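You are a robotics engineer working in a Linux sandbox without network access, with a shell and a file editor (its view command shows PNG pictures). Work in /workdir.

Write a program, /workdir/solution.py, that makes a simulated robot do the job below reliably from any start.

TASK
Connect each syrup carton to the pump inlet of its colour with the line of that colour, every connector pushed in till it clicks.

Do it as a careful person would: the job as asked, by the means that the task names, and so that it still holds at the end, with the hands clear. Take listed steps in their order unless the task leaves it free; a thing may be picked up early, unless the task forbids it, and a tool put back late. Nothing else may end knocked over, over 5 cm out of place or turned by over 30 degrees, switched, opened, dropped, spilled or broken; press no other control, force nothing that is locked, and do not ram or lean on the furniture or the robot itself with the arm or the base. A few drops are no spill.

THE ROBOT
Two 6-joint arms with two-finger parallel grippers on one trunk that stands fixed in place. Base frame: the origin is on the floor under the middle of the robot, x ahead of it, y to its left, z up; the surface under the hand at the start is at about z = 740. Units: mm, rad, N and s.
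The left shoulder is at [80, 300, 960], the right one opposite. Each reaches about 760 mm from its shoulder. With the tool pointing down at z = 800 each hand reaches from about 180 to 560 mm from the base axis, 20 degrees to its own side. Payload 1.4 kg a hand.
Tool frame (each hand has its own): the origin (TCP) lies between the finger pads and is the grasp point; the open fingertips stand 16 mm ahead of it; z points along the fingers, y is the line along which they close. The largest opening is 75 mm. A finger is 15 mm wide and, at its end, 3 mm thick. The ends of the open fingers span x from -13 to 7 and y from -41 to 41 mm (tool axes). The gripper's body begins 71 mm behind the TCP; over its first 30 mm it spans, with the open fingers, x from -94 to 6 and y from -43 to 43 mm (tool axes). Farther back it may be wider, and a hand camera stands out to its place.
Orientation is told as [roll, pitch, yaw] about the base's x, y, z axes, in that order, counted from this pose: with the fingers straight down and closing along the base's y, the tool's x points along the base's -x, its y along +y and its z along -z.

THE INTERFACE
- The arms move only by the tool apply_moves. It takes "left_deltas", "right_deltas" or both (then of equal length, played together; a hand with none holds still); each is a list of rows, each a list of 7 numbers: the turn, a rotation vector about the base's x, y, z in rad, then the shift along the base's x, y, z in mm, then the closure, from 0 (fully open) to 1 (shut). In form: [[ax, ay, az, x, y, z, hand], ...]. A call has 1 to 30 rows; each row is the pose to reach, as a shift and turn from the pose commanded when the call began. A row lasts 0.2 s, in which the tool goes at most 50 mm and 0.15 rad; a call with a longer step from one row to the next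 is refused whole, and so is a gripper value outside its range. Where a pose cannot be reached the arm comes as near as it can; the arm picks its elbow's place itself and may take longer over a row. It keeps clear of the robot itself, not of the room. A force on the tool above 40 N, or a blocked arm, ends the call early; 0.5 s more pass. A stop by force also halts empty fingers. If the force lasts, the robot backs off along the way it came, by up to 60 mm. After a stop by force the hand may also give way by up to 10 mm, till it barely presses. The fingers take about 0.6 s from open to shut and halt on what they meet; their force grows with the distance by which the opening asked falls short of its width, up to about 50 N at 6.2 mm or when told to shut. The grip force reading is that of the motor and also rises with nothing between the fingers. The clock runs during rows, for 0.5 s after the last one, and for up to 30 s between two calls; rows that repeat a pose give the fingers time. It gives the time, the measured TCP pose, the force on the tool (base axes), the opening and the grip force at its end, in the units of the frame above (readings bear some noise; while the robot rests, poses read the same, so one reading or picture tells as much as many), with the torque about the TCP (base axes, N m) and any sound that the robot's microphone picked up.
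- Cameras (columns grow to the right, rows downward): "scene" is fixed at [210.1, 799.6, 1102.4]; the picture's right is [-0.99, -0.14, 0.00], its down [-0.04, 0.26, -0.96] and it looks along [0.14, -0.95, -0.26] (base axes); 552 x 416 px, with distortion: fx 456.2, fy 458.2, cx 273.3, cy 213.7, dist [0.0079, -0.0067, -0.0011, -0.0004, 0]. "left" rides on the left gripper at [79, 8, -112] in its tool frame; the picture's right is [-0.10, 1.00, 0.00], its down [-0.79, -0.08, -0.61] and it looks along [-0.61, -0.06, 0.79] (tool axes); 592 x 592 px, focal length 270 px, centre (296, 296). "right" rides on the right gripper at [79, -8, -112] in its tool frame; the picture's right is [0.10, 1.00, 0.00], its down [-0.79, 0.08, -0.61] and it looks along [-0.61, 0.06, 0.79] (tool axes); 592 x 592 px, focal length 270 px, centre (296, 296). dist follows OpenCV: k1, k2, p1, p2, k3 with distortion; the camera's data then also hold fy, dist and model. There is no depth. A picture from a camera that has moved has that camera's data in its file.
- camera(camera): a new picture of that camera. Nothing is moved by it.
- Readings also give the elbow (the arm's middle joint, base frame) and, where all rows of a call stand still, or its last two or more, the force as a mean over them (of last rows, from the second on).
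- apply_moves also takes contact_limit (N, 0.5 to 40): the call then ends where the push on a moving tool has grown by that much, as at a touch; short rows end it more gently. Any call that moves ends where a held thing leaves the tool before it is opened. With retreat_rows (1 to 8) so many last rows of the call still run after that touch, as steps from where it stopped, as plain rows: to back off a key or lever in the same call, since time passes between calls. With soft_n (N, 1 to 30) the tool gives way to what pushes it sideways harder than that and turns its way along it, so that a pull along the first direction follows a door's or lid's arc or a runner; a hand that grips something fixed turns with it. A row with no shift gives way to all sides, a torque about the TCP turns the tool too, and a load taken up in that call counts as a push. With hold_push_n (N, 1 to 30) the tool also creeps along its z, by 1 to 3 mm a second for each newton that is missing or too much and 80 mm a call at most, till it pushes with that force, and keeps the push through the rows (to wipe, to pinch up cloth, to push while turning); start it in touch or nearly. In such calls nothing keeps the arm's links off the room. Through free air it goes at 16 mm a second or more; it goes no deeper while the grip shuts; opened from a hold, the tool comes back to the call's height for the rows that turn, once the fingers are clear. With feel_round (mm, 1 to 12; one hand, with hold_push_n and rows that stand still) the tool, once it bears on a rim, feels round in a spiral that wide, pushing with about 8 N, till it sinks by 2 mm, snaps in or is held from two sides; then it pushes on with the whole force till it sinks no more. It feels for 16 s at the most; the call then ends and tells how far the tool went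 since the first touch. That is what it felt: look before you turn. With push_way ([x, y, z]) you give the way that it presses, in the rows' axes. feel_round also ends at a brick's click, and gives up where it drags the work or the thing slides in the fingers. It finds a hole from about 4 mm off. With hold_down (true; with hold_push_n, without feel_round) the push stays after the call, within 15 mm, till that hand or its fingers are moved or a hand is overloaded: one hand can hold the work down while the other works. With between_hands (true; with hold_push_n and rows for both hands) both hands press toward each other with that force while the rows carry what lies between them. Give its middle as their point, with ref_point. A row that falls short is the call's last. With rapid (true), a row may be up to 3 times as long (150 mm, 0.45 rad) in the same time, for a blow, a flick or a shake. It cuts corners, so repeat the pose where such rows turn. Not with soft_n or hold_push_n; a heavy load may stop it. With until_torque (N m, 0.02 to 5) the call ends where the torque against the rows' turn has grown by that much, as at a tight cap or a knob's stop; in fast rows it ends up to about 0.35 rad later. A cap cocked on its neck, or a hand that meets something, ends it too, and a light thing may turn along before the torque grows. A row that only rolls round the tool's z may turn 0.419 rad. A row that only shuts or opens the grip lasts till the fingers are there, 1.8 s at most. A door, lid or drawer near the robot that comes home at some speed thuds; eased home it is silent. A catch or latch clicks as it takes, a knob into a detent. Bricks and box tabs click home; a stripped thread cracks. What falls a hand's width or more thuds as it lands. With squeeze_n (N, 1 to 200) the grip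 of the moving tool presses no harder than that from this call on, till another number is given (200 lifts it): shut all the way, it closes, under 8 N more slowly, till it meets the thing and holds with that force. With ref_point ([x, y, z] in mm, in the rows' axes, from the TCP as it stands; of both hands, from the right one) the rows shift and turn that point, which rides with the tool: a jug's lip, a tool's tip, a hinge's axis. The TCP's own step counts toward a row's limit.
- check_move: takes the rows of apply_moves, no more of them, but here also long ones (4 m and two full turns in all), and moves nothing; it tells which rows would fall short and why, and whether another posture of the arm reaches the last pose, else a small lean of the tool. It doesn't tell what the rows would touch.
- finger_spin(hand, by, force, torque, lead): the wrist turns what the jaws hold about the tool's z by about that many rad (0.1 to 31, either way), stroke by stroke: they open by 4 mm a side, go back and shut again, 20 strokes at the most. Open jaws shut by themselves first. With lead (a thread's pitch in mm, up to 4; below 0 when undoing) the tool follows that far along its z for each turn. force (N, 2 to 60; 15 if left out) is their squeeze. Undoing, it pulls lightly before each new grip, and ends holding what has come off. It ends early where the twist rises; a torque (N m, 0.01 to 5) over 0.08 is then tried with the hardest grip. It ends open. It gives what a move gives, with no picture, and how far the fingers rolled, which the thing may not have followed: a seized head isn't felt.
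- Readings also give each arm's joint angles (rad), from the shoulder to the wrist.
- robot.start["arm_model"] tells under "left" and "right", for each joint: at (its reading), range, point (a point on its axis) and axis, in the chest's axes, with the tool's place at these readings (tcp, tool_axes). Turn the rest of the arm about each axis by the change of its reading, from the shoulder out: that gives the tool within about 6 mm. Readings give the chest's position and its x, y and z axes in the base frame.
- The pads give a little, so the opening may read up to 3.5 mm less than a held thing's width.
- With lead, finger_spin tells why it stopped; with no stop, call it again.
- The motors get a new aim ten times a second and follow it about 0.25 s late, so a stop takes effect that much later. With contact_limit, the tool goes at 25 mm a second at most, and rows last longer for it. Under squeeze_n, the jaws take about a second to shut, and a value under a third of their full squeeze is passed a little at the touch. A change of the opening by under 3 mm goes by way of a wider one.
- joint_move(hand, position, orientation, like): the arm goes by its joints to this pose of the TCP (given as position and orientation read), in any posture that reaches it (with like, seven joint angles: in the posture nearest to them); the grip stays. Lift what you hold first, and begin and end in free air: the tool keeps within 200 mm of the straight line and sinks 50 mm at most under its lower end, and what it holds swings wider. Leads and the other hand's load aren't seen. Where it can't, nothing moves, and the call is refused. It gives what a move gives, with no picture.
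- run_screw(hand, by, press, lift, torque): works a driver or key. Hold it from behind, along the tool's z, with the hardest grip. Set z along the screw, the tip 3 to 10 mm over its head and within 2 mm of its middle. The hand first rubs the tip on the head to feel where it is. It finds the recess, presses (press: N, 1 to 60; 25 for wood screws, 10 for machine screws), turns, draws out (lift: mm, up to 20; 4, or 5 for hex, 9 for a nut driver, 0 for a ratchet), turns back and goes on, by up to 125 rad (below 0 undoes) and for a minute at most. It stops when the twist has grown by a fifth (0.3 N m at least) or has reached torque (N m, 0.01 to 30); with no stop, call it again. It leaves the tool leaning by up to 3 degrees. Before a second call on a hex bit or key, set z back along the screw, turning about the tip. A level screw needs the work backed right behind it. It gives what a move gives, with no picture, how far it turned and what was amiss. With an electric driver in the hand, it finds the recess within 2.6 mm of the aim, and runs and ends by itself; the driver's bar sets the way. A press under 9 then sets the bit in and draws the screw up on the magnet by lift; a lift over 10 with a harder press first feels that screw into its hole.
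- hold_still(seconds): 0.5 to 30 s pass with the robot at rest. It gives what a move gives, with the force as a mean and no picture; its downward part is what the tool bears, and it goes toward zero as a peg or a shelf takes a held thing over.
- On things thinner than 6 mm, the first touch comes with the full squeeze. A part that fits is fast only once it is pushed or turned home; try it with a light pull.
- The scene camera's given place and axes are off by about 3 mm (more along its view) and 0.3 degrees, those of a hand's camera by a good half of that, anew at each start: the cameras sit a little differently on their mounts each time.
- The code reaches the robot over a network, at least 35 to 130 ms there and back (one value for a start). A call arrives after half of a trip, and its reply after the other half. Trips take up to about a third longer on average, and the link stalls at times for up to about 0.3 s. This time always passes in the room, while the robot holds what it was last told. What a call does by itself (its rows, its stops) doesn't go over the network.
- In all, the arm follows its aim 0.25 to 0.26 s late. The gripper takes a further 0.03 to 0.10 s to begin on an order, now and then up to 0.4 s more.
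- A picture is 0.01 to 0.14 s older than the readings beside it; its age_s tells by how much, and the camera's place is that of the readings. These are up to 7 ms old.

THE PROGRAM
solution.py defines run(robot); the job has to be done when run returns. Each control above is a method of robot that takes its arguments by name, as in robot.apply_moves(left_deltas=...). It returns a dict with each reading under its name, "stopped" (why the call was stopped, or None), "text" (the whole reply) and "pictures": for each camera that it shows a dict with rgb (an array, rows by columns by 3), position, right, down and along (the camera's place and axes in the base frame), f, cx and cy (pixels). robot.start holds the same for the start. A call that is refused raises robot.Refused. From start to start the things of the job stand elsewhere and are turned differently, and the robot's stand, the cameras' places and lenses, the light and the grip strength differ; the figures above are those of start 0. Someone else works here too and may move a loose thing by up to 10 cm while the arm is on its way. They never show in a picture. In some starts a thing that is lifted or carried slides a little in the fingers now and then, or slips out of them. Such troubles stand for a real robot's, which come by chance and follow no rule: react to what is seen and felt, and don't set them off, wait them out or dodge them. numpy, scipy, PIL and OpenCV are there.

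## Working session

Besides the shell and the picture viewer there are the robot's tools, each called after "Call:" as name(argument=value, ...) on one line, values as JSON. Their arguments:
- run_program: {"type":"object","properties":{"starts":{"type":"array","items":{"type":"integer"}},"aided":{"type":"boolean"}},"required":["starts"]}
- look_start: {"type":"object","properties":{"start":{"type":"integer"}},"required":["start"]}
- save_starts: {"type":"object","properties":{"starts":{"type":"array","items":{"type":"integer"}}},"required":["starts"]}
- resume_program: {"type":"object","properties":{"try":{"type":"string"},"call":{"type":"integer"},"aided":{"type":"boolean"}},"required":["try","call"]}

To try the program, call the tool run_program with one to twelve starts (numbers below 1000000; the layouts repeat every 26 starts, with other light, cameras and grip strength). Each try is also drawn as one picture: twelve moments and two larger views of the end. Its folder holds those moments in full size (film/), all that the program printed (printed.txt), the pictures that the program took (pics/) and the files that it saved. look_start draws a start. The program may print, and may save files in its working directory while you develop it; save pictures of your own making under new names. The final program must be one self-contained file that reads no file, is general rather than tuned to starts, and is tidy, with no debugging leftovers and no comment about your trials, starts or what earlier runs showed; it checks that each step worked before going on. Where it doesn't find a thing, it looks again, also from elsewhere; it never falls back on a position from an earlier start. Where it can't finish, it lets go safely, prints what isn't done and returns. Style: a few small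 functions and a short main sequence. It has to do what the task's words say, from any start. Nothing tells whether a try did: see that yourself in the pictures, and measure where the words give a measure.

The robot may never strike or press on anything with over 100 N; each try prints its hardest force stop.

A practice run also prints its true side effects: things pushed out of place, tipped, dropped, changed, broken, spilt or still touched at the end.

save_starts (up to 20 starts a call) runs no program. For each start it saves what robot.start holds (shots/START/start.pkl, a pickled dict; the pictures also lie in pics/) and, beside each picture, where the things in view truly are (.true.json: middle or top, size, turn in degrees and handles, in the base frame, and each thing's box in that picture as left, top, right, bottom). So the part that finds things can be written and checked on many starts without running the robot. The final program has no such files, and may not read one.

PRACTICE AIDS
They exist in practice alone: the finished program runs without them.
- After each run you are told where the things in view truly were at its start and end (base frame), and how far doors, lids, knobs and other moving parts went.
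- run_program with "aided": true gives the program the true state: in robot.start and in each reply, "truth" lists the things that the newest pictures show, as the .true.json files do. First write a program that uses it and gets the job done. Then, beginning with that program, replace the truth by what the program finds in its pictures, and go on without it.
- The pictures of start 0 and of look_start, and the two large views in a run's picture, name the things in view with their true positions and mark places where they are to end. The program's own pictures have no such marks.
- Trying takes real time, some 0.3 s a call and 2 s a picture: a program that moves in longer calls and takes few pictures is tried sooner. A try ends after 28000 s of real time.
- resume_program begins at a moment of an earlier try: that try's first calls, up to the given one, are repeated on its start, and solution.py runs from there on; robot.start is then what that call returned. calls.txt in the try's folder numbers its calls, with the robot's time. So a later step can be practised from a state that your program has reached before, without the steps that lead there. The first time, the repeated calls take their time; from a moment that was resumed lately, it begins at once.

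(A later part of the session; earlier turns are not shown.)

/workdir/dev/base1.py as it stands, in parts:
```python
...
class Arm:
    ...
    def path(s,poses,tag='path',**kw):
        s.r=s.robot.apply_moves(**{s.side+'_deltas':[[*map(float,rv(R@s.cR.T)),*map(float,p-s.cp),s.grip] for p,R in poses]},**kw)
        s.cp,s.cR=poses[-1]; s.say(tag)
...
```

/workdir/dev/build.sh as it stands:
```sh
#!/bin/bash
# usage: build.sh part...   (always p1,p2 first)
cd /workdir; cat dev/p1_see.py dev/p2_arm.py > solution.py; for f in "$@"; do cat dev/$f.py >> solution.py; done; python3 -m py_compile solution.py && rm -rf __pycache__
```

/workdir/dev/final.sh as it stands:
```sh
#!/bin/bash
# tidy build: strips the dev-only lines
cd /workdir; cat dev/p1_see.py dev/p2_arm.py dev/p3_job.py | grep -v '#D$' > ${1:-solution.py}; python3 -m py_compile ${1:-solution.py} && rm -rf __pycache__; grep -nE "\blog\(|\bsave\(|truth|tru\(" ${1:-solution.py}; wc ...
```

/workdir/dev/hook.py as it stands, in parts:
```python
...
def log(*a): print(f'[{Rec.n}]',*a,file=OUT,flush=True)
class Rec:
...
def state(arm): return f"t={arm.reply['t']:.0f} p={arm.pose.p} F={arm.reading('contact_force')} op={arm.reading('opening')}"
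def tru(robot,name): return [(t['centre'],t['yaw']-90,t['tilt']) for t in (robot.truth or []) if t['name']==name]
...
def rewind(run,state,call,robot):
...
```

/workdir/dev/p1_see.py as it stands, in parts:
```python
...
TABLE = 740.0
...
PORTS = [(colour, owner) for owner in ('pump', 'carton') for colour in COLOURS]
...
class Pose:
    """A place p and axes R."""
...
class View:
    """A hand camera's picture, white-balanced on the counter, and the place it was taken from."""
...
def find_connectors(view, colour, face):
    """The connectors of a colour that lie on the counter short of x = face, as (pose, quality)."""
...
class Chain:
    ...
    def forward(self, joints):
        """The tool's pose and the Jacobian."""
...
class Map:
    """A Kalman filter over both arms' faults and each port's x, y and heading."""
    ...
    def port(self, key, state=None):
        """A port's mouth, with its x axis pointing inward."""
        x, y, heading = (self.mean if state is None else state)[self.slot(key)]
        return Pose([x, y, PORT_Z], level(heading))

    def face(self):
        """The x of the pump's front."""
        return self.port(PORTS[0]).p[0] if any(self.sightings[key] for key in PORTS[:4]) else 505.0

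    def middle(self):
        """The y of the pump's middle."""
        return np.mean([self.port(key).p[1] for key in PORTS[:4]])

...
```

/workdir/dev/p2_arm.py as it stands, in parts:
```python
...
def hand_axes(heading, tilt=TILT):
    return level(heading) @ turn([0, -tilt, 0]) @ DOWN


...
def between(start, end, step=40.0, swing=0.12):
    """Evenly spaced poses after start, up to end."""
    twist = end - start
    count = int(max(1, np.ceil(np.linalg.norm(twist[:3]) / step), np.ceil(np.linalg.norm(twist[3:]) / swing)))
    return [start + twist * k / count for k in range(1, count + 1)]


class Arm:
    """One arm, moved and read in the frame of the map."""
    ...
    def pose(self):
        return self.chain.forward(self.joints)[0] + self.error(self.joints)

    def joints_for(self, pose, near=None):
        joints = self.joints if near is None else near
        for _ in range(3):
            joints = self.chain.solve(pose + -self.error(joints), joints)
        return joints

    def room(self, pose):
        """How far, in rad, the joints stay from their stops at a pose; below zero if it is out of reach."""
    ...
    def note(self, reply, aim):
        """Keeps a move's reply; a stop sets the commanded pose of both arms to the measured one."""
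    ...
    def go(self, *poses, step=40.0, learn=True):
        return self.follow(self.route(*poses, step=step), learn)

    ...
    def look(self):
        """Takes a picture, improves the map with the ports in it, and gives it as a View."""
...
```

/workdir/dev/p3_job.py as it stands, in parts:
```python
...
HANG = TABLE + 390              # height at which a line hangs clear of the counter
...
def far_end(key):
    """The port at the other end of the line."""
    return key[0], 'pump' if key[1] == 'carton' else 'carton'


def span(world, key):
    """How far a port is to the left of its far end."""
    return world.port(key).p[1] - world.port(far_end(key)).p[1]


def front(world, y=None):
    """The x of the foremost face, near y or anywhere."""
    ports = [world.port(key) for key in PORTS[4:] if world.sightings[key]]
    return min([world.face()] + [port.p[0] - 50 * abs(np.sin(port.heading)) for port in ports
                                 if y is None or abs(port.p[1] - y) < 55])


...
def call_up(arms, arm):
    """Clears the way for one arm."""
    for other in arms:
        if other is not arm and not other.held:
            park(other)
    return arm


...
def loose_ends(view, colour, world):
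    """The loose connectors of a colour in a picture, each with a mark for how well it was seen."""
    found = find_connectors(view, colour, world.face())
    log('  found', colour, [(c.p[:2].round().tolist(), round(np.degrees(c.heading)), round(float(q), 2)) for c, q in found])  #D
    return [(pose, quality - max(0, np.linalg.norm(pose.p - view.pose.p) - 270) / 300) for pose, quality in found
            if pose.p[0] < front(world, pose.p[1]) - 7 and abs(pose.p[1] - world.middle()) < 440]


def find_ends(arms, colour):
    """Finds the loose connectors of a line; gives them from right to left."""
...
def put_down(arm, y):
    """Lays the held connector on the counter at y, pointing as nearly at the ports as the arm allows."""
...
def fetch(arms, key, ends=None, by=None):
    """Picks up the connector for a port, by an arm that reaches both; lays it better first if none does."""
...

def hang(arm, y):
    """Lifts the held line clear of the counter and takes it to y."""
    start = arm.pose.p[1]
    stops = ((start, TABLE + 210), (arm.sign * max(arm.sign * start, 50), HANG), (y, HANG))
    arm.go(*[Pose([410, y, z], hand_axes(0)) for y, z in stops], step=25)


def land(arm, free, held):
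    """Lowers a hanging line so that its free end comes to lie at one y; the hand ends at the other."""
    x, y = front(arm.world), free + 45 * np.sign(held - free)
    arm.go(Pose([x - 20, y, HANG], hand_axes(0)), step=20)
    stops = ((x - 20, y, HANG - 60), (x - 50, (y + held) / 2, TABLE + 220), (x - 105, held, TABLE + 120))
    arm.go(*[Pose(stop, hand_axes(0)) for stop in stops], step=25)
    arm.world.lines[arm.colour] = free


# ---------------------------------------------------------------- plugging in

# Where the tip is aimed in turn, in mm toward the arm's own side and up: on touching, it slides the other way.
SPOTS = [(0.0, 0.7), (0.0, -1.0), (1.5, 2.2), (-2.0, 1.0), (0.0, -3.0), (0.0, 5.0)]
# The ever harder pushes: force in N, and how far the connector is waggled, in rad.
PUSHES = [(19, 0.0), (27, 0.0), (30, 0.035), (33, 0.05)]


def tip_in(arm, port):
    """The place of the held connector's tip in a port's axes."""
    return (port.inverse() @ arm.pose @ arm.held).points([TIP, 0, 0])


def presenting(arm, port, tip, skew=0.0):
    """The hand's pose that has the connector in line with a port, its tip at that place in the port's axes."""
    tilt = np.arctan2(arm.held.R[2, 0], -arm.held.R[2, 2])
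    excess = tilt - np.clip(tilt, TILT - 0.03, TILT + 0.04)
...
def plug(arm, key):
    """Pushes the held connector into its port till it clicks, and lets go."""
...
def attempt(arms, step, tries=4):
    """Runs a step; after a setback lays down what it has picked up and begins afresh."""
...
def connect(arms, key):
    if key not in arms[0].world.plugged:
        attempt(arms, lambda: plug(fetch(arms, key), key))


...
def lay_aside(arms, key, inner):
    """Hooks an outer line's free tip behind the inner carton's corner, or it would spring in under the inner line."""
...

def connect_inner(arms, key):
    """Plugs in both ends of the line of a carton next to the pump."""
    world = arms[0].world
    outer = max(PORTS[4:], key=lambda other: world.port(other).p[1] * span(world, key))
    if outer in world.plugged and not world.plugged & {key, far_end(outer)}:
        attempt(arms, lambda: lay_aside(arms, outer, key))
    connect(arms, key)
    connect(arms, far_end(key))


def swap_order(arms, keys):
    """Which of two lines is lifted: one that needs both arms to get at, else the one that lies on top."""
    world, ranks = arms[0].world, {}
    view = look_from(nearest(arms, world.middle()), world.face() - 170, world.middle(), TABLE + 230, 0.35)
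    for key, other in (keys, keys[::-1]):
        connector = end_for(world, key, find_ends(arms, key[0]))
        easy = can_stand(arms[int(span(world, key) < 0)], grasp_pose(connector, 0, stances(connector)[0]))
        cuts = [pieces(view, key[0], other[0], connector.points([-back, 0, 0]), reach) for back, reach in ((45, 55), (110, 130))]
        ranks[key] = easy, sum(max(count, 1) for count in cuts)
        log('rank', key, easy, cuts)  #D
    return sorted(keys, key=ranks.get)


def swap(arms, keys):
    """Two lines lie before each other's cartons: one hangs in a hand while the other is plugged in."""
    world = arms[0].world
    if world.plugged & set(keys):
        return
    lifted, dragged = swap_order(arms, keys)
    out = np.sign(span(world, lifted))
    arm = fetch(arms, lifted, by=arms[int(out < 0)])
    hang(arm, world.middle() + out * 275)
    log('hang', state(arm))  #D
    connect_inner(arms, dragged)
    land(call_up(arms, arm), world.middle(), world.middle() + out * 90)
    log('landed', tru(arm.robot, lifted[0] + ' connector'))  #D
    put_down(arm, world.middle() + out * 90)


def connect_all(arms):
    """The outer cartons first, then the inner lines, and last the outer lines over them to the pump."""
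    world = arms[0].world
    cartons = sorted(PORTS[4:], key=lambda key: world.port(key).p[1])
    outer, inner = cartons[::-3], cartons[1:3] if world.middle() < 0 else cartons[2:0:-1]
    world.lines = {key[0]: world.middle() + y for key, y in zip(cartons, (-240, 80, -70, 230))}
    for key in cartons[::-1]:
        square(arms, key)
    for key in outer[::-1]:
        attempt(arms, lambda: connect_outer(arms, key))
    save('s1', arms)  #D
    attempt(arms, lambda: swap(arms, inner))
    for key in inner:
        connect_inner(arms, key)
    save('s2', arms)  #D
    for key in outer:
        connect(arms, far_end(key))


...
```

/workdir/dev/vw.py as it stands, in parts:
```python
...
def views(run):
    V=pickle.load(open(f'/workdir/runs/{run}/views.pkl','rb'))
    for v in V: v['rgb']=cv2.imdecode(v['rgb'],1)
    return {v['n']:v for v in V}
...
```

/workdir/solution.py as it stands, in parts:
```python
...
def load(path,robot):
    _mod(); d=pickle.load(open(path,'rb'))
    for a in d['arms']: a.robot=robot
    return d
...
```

```bash
cd /workdir; cat > dev/t34.py <<'E'
import sys; sys.path.insert(0,'.')
exec(open('dev/p1_see.py').read()+open('dev/p2_arm.py').read())
import pickle
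np.set_printoptions(precision=2,suppress=True,linewidth=200)
st=pickle.load(open('shots/0/start.pkl','rb'))
w=Map(); arm=Arm(type('R',(),{'start':st}), 'right', w)
j=arm.joints
for p in between(arm.pose,Pose([410,-200,1130],hand_axes(0)),40)+between(Pose([410,-200,1130],hand_axes(0)),Pose([524,37,1130],hand_axes(0)),20):
    j=arm.joints_for(p,j); print(p.p,arm.chain.forward(j)[0].p,j)
E
python3 dev/t34.py | tail -8; grep -n "def solve" -A9 solution.py; grep -n "def land" -A8 dev/p3_028.py; diff dev/p1_see.py dev/p1_028.py; diff dev/p2_arm.py dev/p2_028.py; diff dev/p3_job.py dev/p3_028.py
```

```text
[ 467.   -81.5 1130. ] [ 467.   -81.5 1130. ] [0.61 0.35 0.96 1.09 2.01 0.44]
[ 475.14  -64.57 1130.  ] [ 475.14  -64.57 1130.  ] [0.63 0.44 0.83 1.14 2.03 0.46]
[ 483.29  -47.64 1130.  ] [ 483.29  -47.64 1130.  ] [0.65 0.56 0.64 1.22 2.04 0.47]
[ 491.43  -30.71 1130.  ] [ 490.33  -31.59 1128.58] [0.67 0.79 0.22 1.42 2.05 0.49]
[ 499.57  -13.79 1130.  ] [ 491.5   -20.47 1119.87] [0.69 0.81 0.22 1.41 2.06 0.51]
[ 507.71    3.14 1130.  ] [ 492.38  -10.   1111.31] [0.71 0.83 0.22 1.39 2.08 0.52]
[ 515.86   20.07 1130.  ] [ 493.02   -0.13 1102.95] [0.72 0.85 0.22 1.38 2.09 0.53]
[ 524.   37. 1130.] [ 493.43    9.15 1094.78] [0.74 0.87 0.22 1.36 2.09 0.55]
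408:    def solve(self, pose, joints):
409-        for _ in range(40):
410-            tool, jacobian = self.forward(joints)
411-            step = np.linalg.lstsq(jacobian, pose - tool, rcond=None)[0]
412-            joints = joints + step / max(1.0, np.abs(step).max() / 0.3)
413-            if np.abs(step).max() < 1e-5:
414-                break
415-        return joints
416-
417-    def faults(self, joints):
299:def land(arm, free, held):
300-    """Lowers a hanging line so that its free end comes to lie at one y; the hand ends at the other."""
301-    x, y = front(arm.world), free + 45 * np.sign(held - free)
302-    arm.go(Pose([x - 20, y, HANG], hand_axes(0)), step=20)
303-    stops = ((x - 20, y, HANG - 60), (x - 50, (y + held) / 2, TABLE + 220), (x - 105, held, TABLE + 120))
304-    arm.go(*[Pose(stop, hand_axes(0)) for stop in stops], step=25)
305-    arm.world.lines[arm.colour] = free
306-
307-
```

```bash
cd /workdir; cat > dev/e34.py <<'E'
def free_end(arm,col):
    T=sorted([t for t in arm.robot.truth or [] if t['name']==col+' connector'],key=lambda t:t['centre'][2])
    w=arm.world
    if len(T)<2: return T
    t=T[0]; return (round(t['centre'][0]-w.face()),round(t['centre'][1]-w.middle()),round(t['centre'][2]-740),round(t['yaw']-90),t['tilt'])
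def run(robot):
    robot=Rec(robot); t=robot.start['t']
    name,call,side,col=min(((272.8,('028_start108',170,1,'orange')),(280,('028_start114',185,1,'orange')),(T123,('028_start123',183,0,'green'))),key=lambda c:abs(c[0]-t))[1]
    arms=rewind(name,'s1',call,robot); arm=arms[side]; w=arm.world
    mid=w.middle(); x=front(w); s=arm.sign
    for tilt,dx,dy in ((58,0,80),(48,-20,90),(58,0,60)):
      tl=np.radians(tilt)
      for wait in (0,0.7,4,4.3):
        arm.go(Pose([410, mid+s*275, HANG], hand_axes(0,tl)), step=25); arm.note(robot.hold_still(seconds=3),arm.aim)
        y=mid+s*dy
        x0=max([x+dx-b for b in range(0,200,10) if arm.room(Pose([x+dx-b,y,HANG-10],hand_axes(0,tl)))>0.02])
        arm.go(Pose([x0, y, HANG-10], hand_axes(0,tl)), step=20)
        if wait: arm.note(robot.hold_still(seconds=wait),arm.aim)
        before=free_end(arm,col)
        arm.go(Pose([x0-40,y,HANG-60],hand_axes(0,tl)),Pose([max(x0-90,360),y,TABLE+250],hand_axes(0,tl)),Pose([x-105,(y+mid+s*90)/2,TABLE+180],hand_axes(0)),Pose([x-105,mid+s*90,TABLE+120],hand_axes(0)),step=20)
        log('LAND',tilt,round(x0-x),dy,wait,before,free_end(arm,col))
        if wait==4: arm.look()
        arm.go(Pose([x - 80, y, TABLE+220], hand_axes(0,tl)),Pose([min(x0,x - 80), y, HANG], hand_axes(0,tl)), step=25)
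E
sed -n 183p runs/028_start123/calls.txt; sed -n 185p runs/028_start114/calls.txt; T=$(sed -n 183p runs/028_start123/calls.txt | awk '{print $2}'); sed -i "s/T123/$T/" dev/e34.py; dev/build.sh hook p3_job e34 tail
```

```text
183 290.1 s apply_moves
185 279.9 s apply_moves
```

Call:
resume_program(try="028_start108", call=170, aided=true)

```text
start 108: the program ran to its end; ended at 506 s after 72 calls; force stops 0; side effects: orange line a is still touched; picture: runs/030_start108/film.png
truly, at the start (base frame, mm): red syrup line middle [340.0, 204.0, 744.0]; red connector middle [439.0, 260.0, 748.0], turned 98.0 degrees; red connector middle [450.0, 177.0, 748.0], turned 98.0 degrees; green syrup line middle [318.0, -105.0, 744.0]; green connector middle [430.0, -88.0, 748.0], turned 77.0 degrees; green connector middle [411.0, -170.0, 748.0], turned 77.0 degrees; orange syrup line middle [325.0, 51.0, 744.0]; orange connector middle [436.0, 28.0, 748.0], turned 100.0 degrees; orange connector middle [422.0, 110.0, 748.0], turned 100.0 degrees; yellow syrup line middle [317.0, -273.0, 744.0]; yellow connector middle [406.0, -344.0, 748.0], turned 73.0 degrees; yellow connector middle [430.0, -264.0, 748.0], turned 73.0 degrees; valve sleeve middle [322.0, -522.0, 760.0], turned 90.0 degrees; valve sleeve middle [322.0, -577.0, 760.0], turned 90.0 degrees; valve piston middle [427.0, -522.0, 768.0], turned 90.0 degrees; valve sleeve middle [322.0, -632.0, 760.0], turned 90.0 degrees
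truly, at the end (base frame, mm): red syrup line middle [413.0, 248.0, 759.0]; red connector middle [519.0, 281.0, 790.0], turned 90.0 degrees; red connector middle [516.0, 218.0, 748.0], turned 95.0 degrees; green syrup line middle [414.0, 114.0, 774.0]; green connector middle [519.0, 163.0, 790.0], turned 90.0 degrees; green connector middle [518.0, 64.0, 790.0], turned 90.0 degrees; orange syrup line middle [366.0, -94.0, 977.0]; orange connector middle [464.0, -80.0, 1125.0], turned 90.0 degrees; yellow syrup line middle [394.0, -296.0, 758.0]; yellow connector middle [519.0, -329.0, 790.0], turned 88.0 degrees; yellow connector middle [475.0, -222.0, 749.0], turned 105.0 degrees; napkin caddy middle [467.0, 482.0, 758.0], turned -90.0 degrees; orange syrup carton middle [603.0, -191.0, 820.0], turned -90.0 degrees; cranberry syrup carton middle [603.0, 281.0, 820.0], turned -90.0 degrees; lime syrup carton middle [603.0, 163.0, 820.0], turned -90.0 degrees; tonic syrup carton middle [603.0, -330.0, 820.0], turned -90.0 degrees
```

Call:
resume_program(try="028_start114", call=185, aided=true)

```text
start 114: the program ran to its end; ended at 510 s after 72 calls; force stops 1, the hardest at 40 N; side effects: orange line a is still touched; picture: runs/031_start114/film.png
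truly, at the start (base frame, mm): red syrup line middle [373.0, 408.0, 744.0]; red connector middle [485.0, 390.0, 748.0], turned 59.0 degrees; red connector middle [442.0, 318.0, 748.0], turned 59.0 degrees; green syrup line middle [361.0, 19.0, 748.0]; green connector middle [450.0, 87.0, 748.0], turned 105.0 degrees; green connector middle [475.0, 6.0, 748.0], turned 105.0 degrees; orange syrup line middle [330.0, 147.0, 745.0]; orange connector middle [442.0, 124.0, 750.0], turned 101.0 degrees; orange connector middle [425.0, 218.0, 748.0], turned 105.0 degrees; yellow syrup line middle [318.0, -228.0, 744.0]; yellow connector middle [428.0, -199.0, 748.0], turned 126.0 degrees; yellow connector middle [379.0, -131.0, 748.0], turned 126.0 degrees; valve piston middle [427.0, -422.0, 768.0], turned 90.0 degrees; valve sleeve middle [322.0, -422.0, 760.0], turned 90.0 degrees; valve piston middle [427.0, -477.0, 768.0], turned 90.0 degrees; tonic syrup carton middle [584.0, -212.0, 820.0], turned -90.0 degrees
truly, at the end (base frame, mm): red syrup line middle [413.0, 349.0, 758.0]; red connector middle [519.0, 385.0, 790.0], turned 90.0 degrees; red connector middle [516.0, 311.0, 748.0], turned 92.0 degrees; green syrup line middle [415.0, 211.0, 772.0]; green connector middle [519.0, 257.0, 789.0], turned 90.0 degrees; green connector middle [518.0, 164.0, 790.0], turned 89.0 degrees; orange syrup line middle [352.0, 4.0, 982.0]; orange connector middle [455.0, 17.0, 1120.0], turned 89.0 degrees; orange connector middle [368.0, 52.0, 798.0], turned -137.0 degrees; yellow syrup line middle [377.0, -185.0, 757.0]; yellow connector middle [516.0, -214.0, 790.0], turned 89.0 degrees; yellow connector middle [427.0, -71.0, 748.0], turned 131.0 degrees; napkin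 caddy middle [467.0, 582.0, 758.0], turned -90.0 degrees; cranberry syrup carton middle [603.0, 385.0, 820.0], turned -90.0 degrees; orange syrup carton middle [601.0, -95.0, 820.0], turned -92.0 degrees; lime syrup carton middle [603.0, 257.0, 820.0], turned -90.0 degrees
```

Call:
resume_program(try="028_start123", call=183, aided=true)

```text
start 123: the program ran to its end; ended at 522 s after 72 calls; force stops 1, the hardest at 40 N; side effects: green line a is still touched; picture: runs/032_start123/film.png
truly, at the start (base frame, mm): red syrup line middle [278.0, 125.0, 744.0]; red connector middle [390.0, 142.0, 748.0], turned 77.0 degrees; red connector middle [371.0, 60.0, 748.0], turned 77.0 degrees; green syrup line middle [296.0, -159.0, 746.0]; green connector middle [417.0, -156.0, 748.0], turned 62.0 degrees; green connector middle [378.0, -231.0, 748.0], turned 63.0 degrees; orange syrup line middle [258.0, -52.0, 744.0]; orange connector middle [359.0, -102.0, 748.0], turned 86.0 degrees; orange connector middle [366.0, -18.0, 748.0], turned 85.0 degrees; yellow syrup line middle [283.0, -383.0, 744.0]; yellow connector middle [394.0, -404.0, 748.0], turned 101.0 degrees; yellow connector middle [378.0, -321.0, 748.0], turned 101.0 degrees; napkin caddy middle [417.0, 382.0, 758.0], turned -90.0 degrees; orange syrup carton middle [531.0, -293.0, 820.0], turned -87.0 degrees; cranberry syrup carton middle [527.0, 183.0, 820.0], turned -85.0 degrees; tonic syrup carton middle [538.0, -419.0, 820.0], turned -91.0 degrees
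truly, at the end (base frame, mm): red syrup line middle [336.0, 159.0, 758.0]; red connector middle [469.0, 190.0, 790.0], turned 91.0 degrees; red connector middle [402.0, 63.0, 748.0], turned 62.0 degrees; green syrup line middle [321.0, -69.0, 982.0]; green connector middle [422.0, -59.0, 1128.0], turned 90.0 degrees; green connector middle [345.0, -123.0, 803.0], turned -33.0 degrees; orange syrup line middle [364.0, -247.0, 773.0]; orange connector middle [469.0, -291.0, 790.0], turned 89.0 degrees; orange connector middle [468.0, -204.0, 790.0], turned 89.0 degrees; yellow syrup line middle [361.0, -386.0, 758.0]; yellow connector middle [469.0, -420.0, 790.0], turned 90.0 degrees; yellow connector middle [461.0, -346.0, 749.0], turned 90.0 degrees; tonic syrup carton middle [553.0, -420.0, 820.0], turned -90.0 degrees; orange syrup carton middle [552.0, -291.0, 820.0], turned -90.0 degrees; valve piston middle [377.0, -622.0, 768.0], turned 90.0 degrees; valve sleeve middle [272.0, -622.0, 760.0], turned 90.0 degrees
```

```bash
cd /workdir; for d in runs/03[012]_*; do echo $d; grep -E "LAND|>>|Error" $d/dev.txt | cut -c1-160; done
```

```text
runs/030_start108
[4] LAND 58 0 80 0 (-68, -17, 48, -227, 20) (-80, -27, 10, 4, 82)
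[10] LAND 58 0 80 0.7 (-81, -44, 43, -225, 14) (-122, -32, 10, 8, 84)
[16] LAND 58 0 80 4 (-90, -47, 43, -221, 12) (-121, -33, 10, 7, 84)
[23] LAND 58 0 80 4.3 (-90, -48, 43, -221, 12) (-120, -27, 10, 11, 84)
[28] LAND 48 -20 90 0 (-103, -38, 60, -232, 16) (-123, -13, 10, 18, 84)
[34] LAND 48 -20 90 0.7 (-108, -44, 63, -232, 15) (-122, -16, 10, 16, 84)
[40] LAND 48 -20 90 4 (-118, -56, 56, -228, 12) (-117, -18, 10, 15, 84)
[47] LAND 48 -20 90 4.3 (-117, -57, 56, -228, 12) (-122, -13, 10, 18, 84)
[52] LAND 58 0 60 0 (-87, -21, 41, -221, 13) (-118, -12, 10, 17, 84)
[58] LAND 58 0 60 0.7 (-89, -26, 43, -221, 12) (-122, -16, 10, 15, 84)
[64] LAND 58 0 60 4 (-91, -27, 43, -221, 12) (-122, -10, 10, 18, 84)
[71] LAND 58 0 60 4.3 (-89, -27, 43, -221, 12) (-117, -12, 10, 17, 84)
runs/031_start114
[4] LAND 58 -10 80 0 (-104, -22, 69, -231, 18) (-95, -45, 10, 1, 82)
[10] LAND 58 -10 80 0.7 (-91, -30, 62, -235, 19) (-95, -38, 10, 4, 82)
[16] LAND 58 -10 80 4 (-124, -59, 50, -222, 10) (-105, -48, 10, 1, 82)
[23] LAND 58 -10 80 4.3 (-132, -63, 54, -218, 8) (-106, -45, 10, 3, 82)
[28] LAND 48 -70 90 0 (-151, -40, 77, -241, 20) (-125, -27, 10, 12, 82)
[34] LAND 48 -70 90 0.7 (-173, -44, 67, -233, 15) (-169, 11, 10, 34, 83)
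[40] LAND 48 -70 90 4 (-166, -41, 75, -240, 17) (-112, -29, 10, 10, 82)
[47] LAND 48 -70 90 4.3 (-184, -54, 71, -234, 12) (-104, -4, 10, 17, 82)
[52] LAND 58 -30 60 0 (-119, -21, 63, -230, 16) (-109, -26, 10, 10, 82)
[58] LAND 58 -30 60 0.7 (-112, -8, 65, -234, 19) (-115, -17, 10, 14, 82)
[64] LAND 58 -30 60 4 (-148, -19, 52, -224, 13) (-117, -10, 10, 17, 82)
[71] LAND 58 -30 60 4.3 (-152, -44, 51, -217, 8) (-113, -23, 10, 12, 82)
runs/032_start123
[4] LAND 58 0 80 0 (-58, -4, 62, -121, 14) (-64, -22, 11, -23, 80)
[10] LAND 58 0 80 0.7 (-75, 29, 52, -124, 5) (-104, 22, 11, -16, 80)
[16] LAND 58 0 80 4 (-72, 32, 53, -124, 6) (-104, 24, 11, -15, 79)
[23] LAND 58 0 80 4.3 (-72, 32, 49, -124, 6) (-102, 21, 11, -14, 80)
[28] LAND 48 -60 90 0 (-125, 25, 65, -113, 9) (-108, 5, 11, -25, 79)
[34] LAND 48 -60 90 0.7 (-135, 48, 57, -114, 4) (-100, 4, 11, -19, 81)
[40] LAND 48 -60 90 4 (-138, 43, 61, -114, 5) (-107, 7, 11, -21, 80)
[47] LAND 48 -60 90 4.3 (-137, 43, 63, -115, 5) (-100, 2, 11, -21, 80)
[52] LAND 58 -20 60 0 (-91, -3, 52, -125, 8) (-107, -1, 11, -22, 80)
[58] LAND 58 -20 60 0.7 (-94, 13, 49, -123, 5) (-101, -2, 11, -21, 80)
[64] LAND 58 -20 60 4 (-91, 14, 47, -123, 5) (-97, 2, 11, -19, 80)
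[71] LAND 58 -20 60 4.3 (-91, 14, 49, -123, 6) (-99, -1, 11, -20, 80)
```

```bash
cd /workdir
python3 - <<'E'
import re
s=open('dev/p3_job.py').read()
old=s[s.index('def hang(arm, y):'):s.index('# ---------------------------------------------------------------- plugging in')]
new='''def hang(arm, y):
    """Lifts the held line clear of the counter and takes it to y."""
    _, start, height = arm.pose.p
    stops = ((start, max(height, TABLE + 210)), (arm.sign * max(arm.sign * start, 50), HANG), (y, HANG))
    arm.go(*[Pose([410, y, z], hand_axes(0)) for y, z in stops], step=25)


def land(arm, free, held):
    """Lowers a hanging line, drawing it back so that its free end topples at one y; the hand ends at the other."""
    face, y, raised = front(arm.world), (free + 2 * held) / 3, hand_axes(0, 1.01)
    x = next((x for x in np.arange(face, 400, -10) if arm.room(Pose([x, y, HANG - 10], raised)) > 0.02), 400)
    arm.go(Pose([x, y, HANG - 10], raised), step=20)
    arm.note(arm.robot.hold_still(seconds=3), arm.aim)      # the swinging dies down
    arm.go(Pose([x - 40, y, HANG - 60], raised), Pose([max(x - 90, 360), y, TABLE + 250], raised),
           Pose([face - 105, (y + held) / 2, TABLE + 180], hand_axes(0)), Pose([face - 105, held, TABLE + 120], hand_axes(0)), step=20)
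    arm.world.lines[arm.colour] = free


def spread(arms, arm):
    """Lays a held line out before the pump; lifts it again if its free end is not seen to lie well."""
    world = arm.world
    for _ in range(3):
        hang(arm, world.middle() + arm.sign * 275)
        land(call_up(arms, arm), world.middle(), world.middle() + arm.sign * 90)
        log('landed', tru(arm.robot, arm.colour + ' connector'))  #D
        if any(end.p[0] > world.face() - 175 and abs(end.heading) < 0.9 and abs(end.p[1] - world.middle()) < 60
               for end, _ in loose_ends(arm.look(), arm.colour, world)):
            break
    put_down(arm, world.middle() + arm.sign * 90)


'''
s=s.replace(old,new)
old=s[s.index('def swap(arms, keys):'):s.index('def connect_all(arms):')]
new='''def swap(arms, keys):
    """Two lines lie before each other's cartons: one hangs in a hand while the other is plugged in."""
    world = arms[0].world
    if world.plugged & set(keys):
        return
    lifted, dragged = swap_order(arms, keys)
    arm = fetch(arms, lifted, by=arms[int(span(world, lifted) < 0)])
    hang(arm, world.middle() + arm.sign * 275)
    log('hang', state(arm))  #D
    connect_inner(arms, dragged)
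    spread(arms, arm)


'''
s=s.replace(old,new)
old=s[s.index('def connect_inner(arms, key):'):s.index('def swap_order(arms, keys):')]
new='''def start_line(arms, key):
    """Plugs in the first end of an inner line; one whose other end is not on the counter is laid out afresh."""
    ends = find_ends(arms, key[0])
    if len(ends) < 2 and not any(arm.held for arm in arms):
        log('RELAY', key)  #D
        spread(arms, fetch(arms, key, ends, arms[int(span(arms[0].world, key) < 0)]))
        ends = None
    plug(fetch(arms, key, ends), key)


def connect_inner(arms, key):
    """Plugs in both ends of the line of a carton next to the pump."""
    world = arms[0].world
    outer = max(PORTS[4:], key=lambda other: world.port(other).p[1] * span(world, key))
    if not world.plugged & {key, far_end(key)}:
        if outer in world.plugged and far_end(outer) not in world.plugged:
            attempt(arms, lambda: lay_aside(arms, outer, key))
        attempt(arms, lambda: start_line(arms, key))
    connect(arms, far_end(key))


'''
s=s.replace(old,new)
open('dev/p3_job.py','w').write(s)
E
cat dev/vw.py | head -30
cat > dev/t35.py <<'E'
import sys; sys.path.insert(0,'dev')
from vw import *
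import glob,os
for d in sorted(glob.glob('runs/03[012]_*')):
    V=views(os.path.basename(d))
    for n,v in V.items():
        col='green' if '123' in d else 'orange'
        view=View(dict(rgb=v['rgb'],f=v['f'],cx=v['cx'],cy=v['cy']),Pose(v['p'],v['R']),v['white'])
        print(d,n,[(c.p.round().tolist(),round(np.degrees(c.heading)),round(float(q),2),round(np.linalg.norm(c.p-view.pose.p))) for c,q in find_connectors(view,col,v['face'])],[t['centre'] for t in v['truth'] if t['name']==col+' connector'])
E
python3 dev/t35.py; python3 - <<'E'
import pickle,glob,numpy as np
for d in sorted(glob.glob('/workdir/runs/028_*')):
    L=pickle.load(open(d+'/log.pkl','rb'))
    print(d[-8:],[(n,s[0],r[s+'_joint angles'][3]) for n,name,kw,r in L if name=='apply_moves' for s in ('left','right') if s+'_deltas' in kw and r[s+'_joint angles'][3]<0.6])
E
```

```text
import pickle,sys,cv2,numpy as np
sys.path.insert(0,'/workdir/dev')
from PIL import Image
exec(open('/workdir/dev/p1_see.py').read())
np.set_printoptions(precision=1,suppress=True,linewidth=200)
def views(run):
    V=pickle.load(open(f'/workdir/runs/{run}/views.pkl','rb'))
    for v in V: v['rgb']=cv2.imdecode(v['rgb'],1)
    return {v['n']:v for v in V}
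def mk(v): 
    w=View(v,Pose(v['p'],v['R']),v['white']); w.tool=Pose(v['tp'],v['tR']); return w
def sheet(ims,name,cols=4):
    ims=list(ims); 
    while len(ims)%cols: ims.append(ims[0]*0)
    Image.fromarray(np.vstack([np.hstack(ims[i:i+cols]) for i in range(0,len(ims),cols)])).save(f'/workdir/v/{name}.png')
def crop(v,c,r,k,pts=(),label=''):
    M=np.array([[k,0,-(c[0]-r)*k],[0,k,-(c[1]-r)*k]],float); im=cv2.warpAffine(v['rgb'],M,(int(2*r*k),int(2*r*k)),flags=cv2.INTER_CUBIC)
    for P,col in pts:
        for p in np.reshape(P,(-1,2)): cv2.circle(im,tuple(np.round(M@[p[0],p[1],1]).astype(int).tolist()),1,col,-1)
    cv2.putText(im,label,(3,14),0,.5,(255,255,255)); return im
runs/030_start108 17 [([414.0, -50.0, 749.0], 2, 0.94, 192)] [[435.0, -106.0, 849.0], [413.0, -51.0, 750.0]]
runs/030_start108 41 [([418.0, -34.0, 748.0], 9, 0.94, 200)] [[436.0, -107.0, 849.0], [417.0, -36.0, 750.0]]
runs/030_start108 65 [([413.0, -27.0, 749.0], 12, 0.91, 200)] [[435.0, -105.0, 850.0], [412.0, -28.0, 750.0]]
runs/031_start114 17 [([452.0, 34.0, 748.0], -6, 0.98, 210)] [[427.0, -9.0, 849.0], [439.0, 33.0, 750.0]]
runs/031_start114 41 [([445.0, 54.0, 748.0], 2, 0.82, 210)] [[429.0, -10.0, 848.0], [432.0, 52.0, 750.0]]
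runs/031_start114 65 [([440.0, 73.0, 748.0], 10, 0.8, 214)] [[429.0, -8.0, 850.0], [427.0, 71.0, 750.0]]
runs/032_start123 17 [([380.0, -107.0, 747.0], -6, 0.51, 209)] [[396.0, -33.0, 853.0], [378.0, -100.0, 751.0]]
runs/032_start123 41 [([374.0, -19.0, 749.0], 9, 0.3, 187), ([376.0, -124.0, 747.0], -11, 0.64, 213)] [[394.0, -31.0, 848.0], [375.0, -118.0, 751.0]]
runs/032_start123 65 [([416.0, -26.0, 750.0], 2, 0.3, 219), ([386.0, -128.0, 748.0], -8, 0.88, 220)] [[397.0, -32.0, 852.0], [385.0, -122.0, 751.0]]
start104 []
start105 [(72, 'r', 0.367), (73, 'r', 0.419), (74, 'r', 0.4), (75, 'r', 0.44), (76, 'r', 0.552), (211, 'r', 0.466)]
start107 []
start108 [(223, 'l', 0.51), (249, 'l', 0.499)]
start110 [(204, 'r', 0.579)]
start111 [(192, 'l', 0.365)]
start112 [(169, 'l', 0.59)]
start114 [(186, 'r', 0.482)]
start116 []
start117 []
start123 [(184, 'l', 0.485)]
start129 [(129, 'l', 0.597), (218, 'l', 0.522)]
```

```bash
cd /workdir; python3 - <<'E'
s=open('dev/p3_job.py').read()
s=s.replace("""        attempt(arms, lambda: start_line(arms, key))
    connect(arms, far_end(key))
""","""        attempt(arms, lambda: start_line(arms, key))
    connect(arms, key)
    connect(arms, far_end(key))
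""")
open('dev/p3_job.py','w').write(s)
E
cp dev/p3_job.py dev/p3_033.py; dev/final.sh; python3 -m pyflakes solution.py 2>&1 | head
```

```text
314:        light = np.log(view.at(places.reshape(len(changes), -1, 3)) + 0.06).reshape(places.shape)
1370 solution.py
python3.13: No module named pyflakes
```

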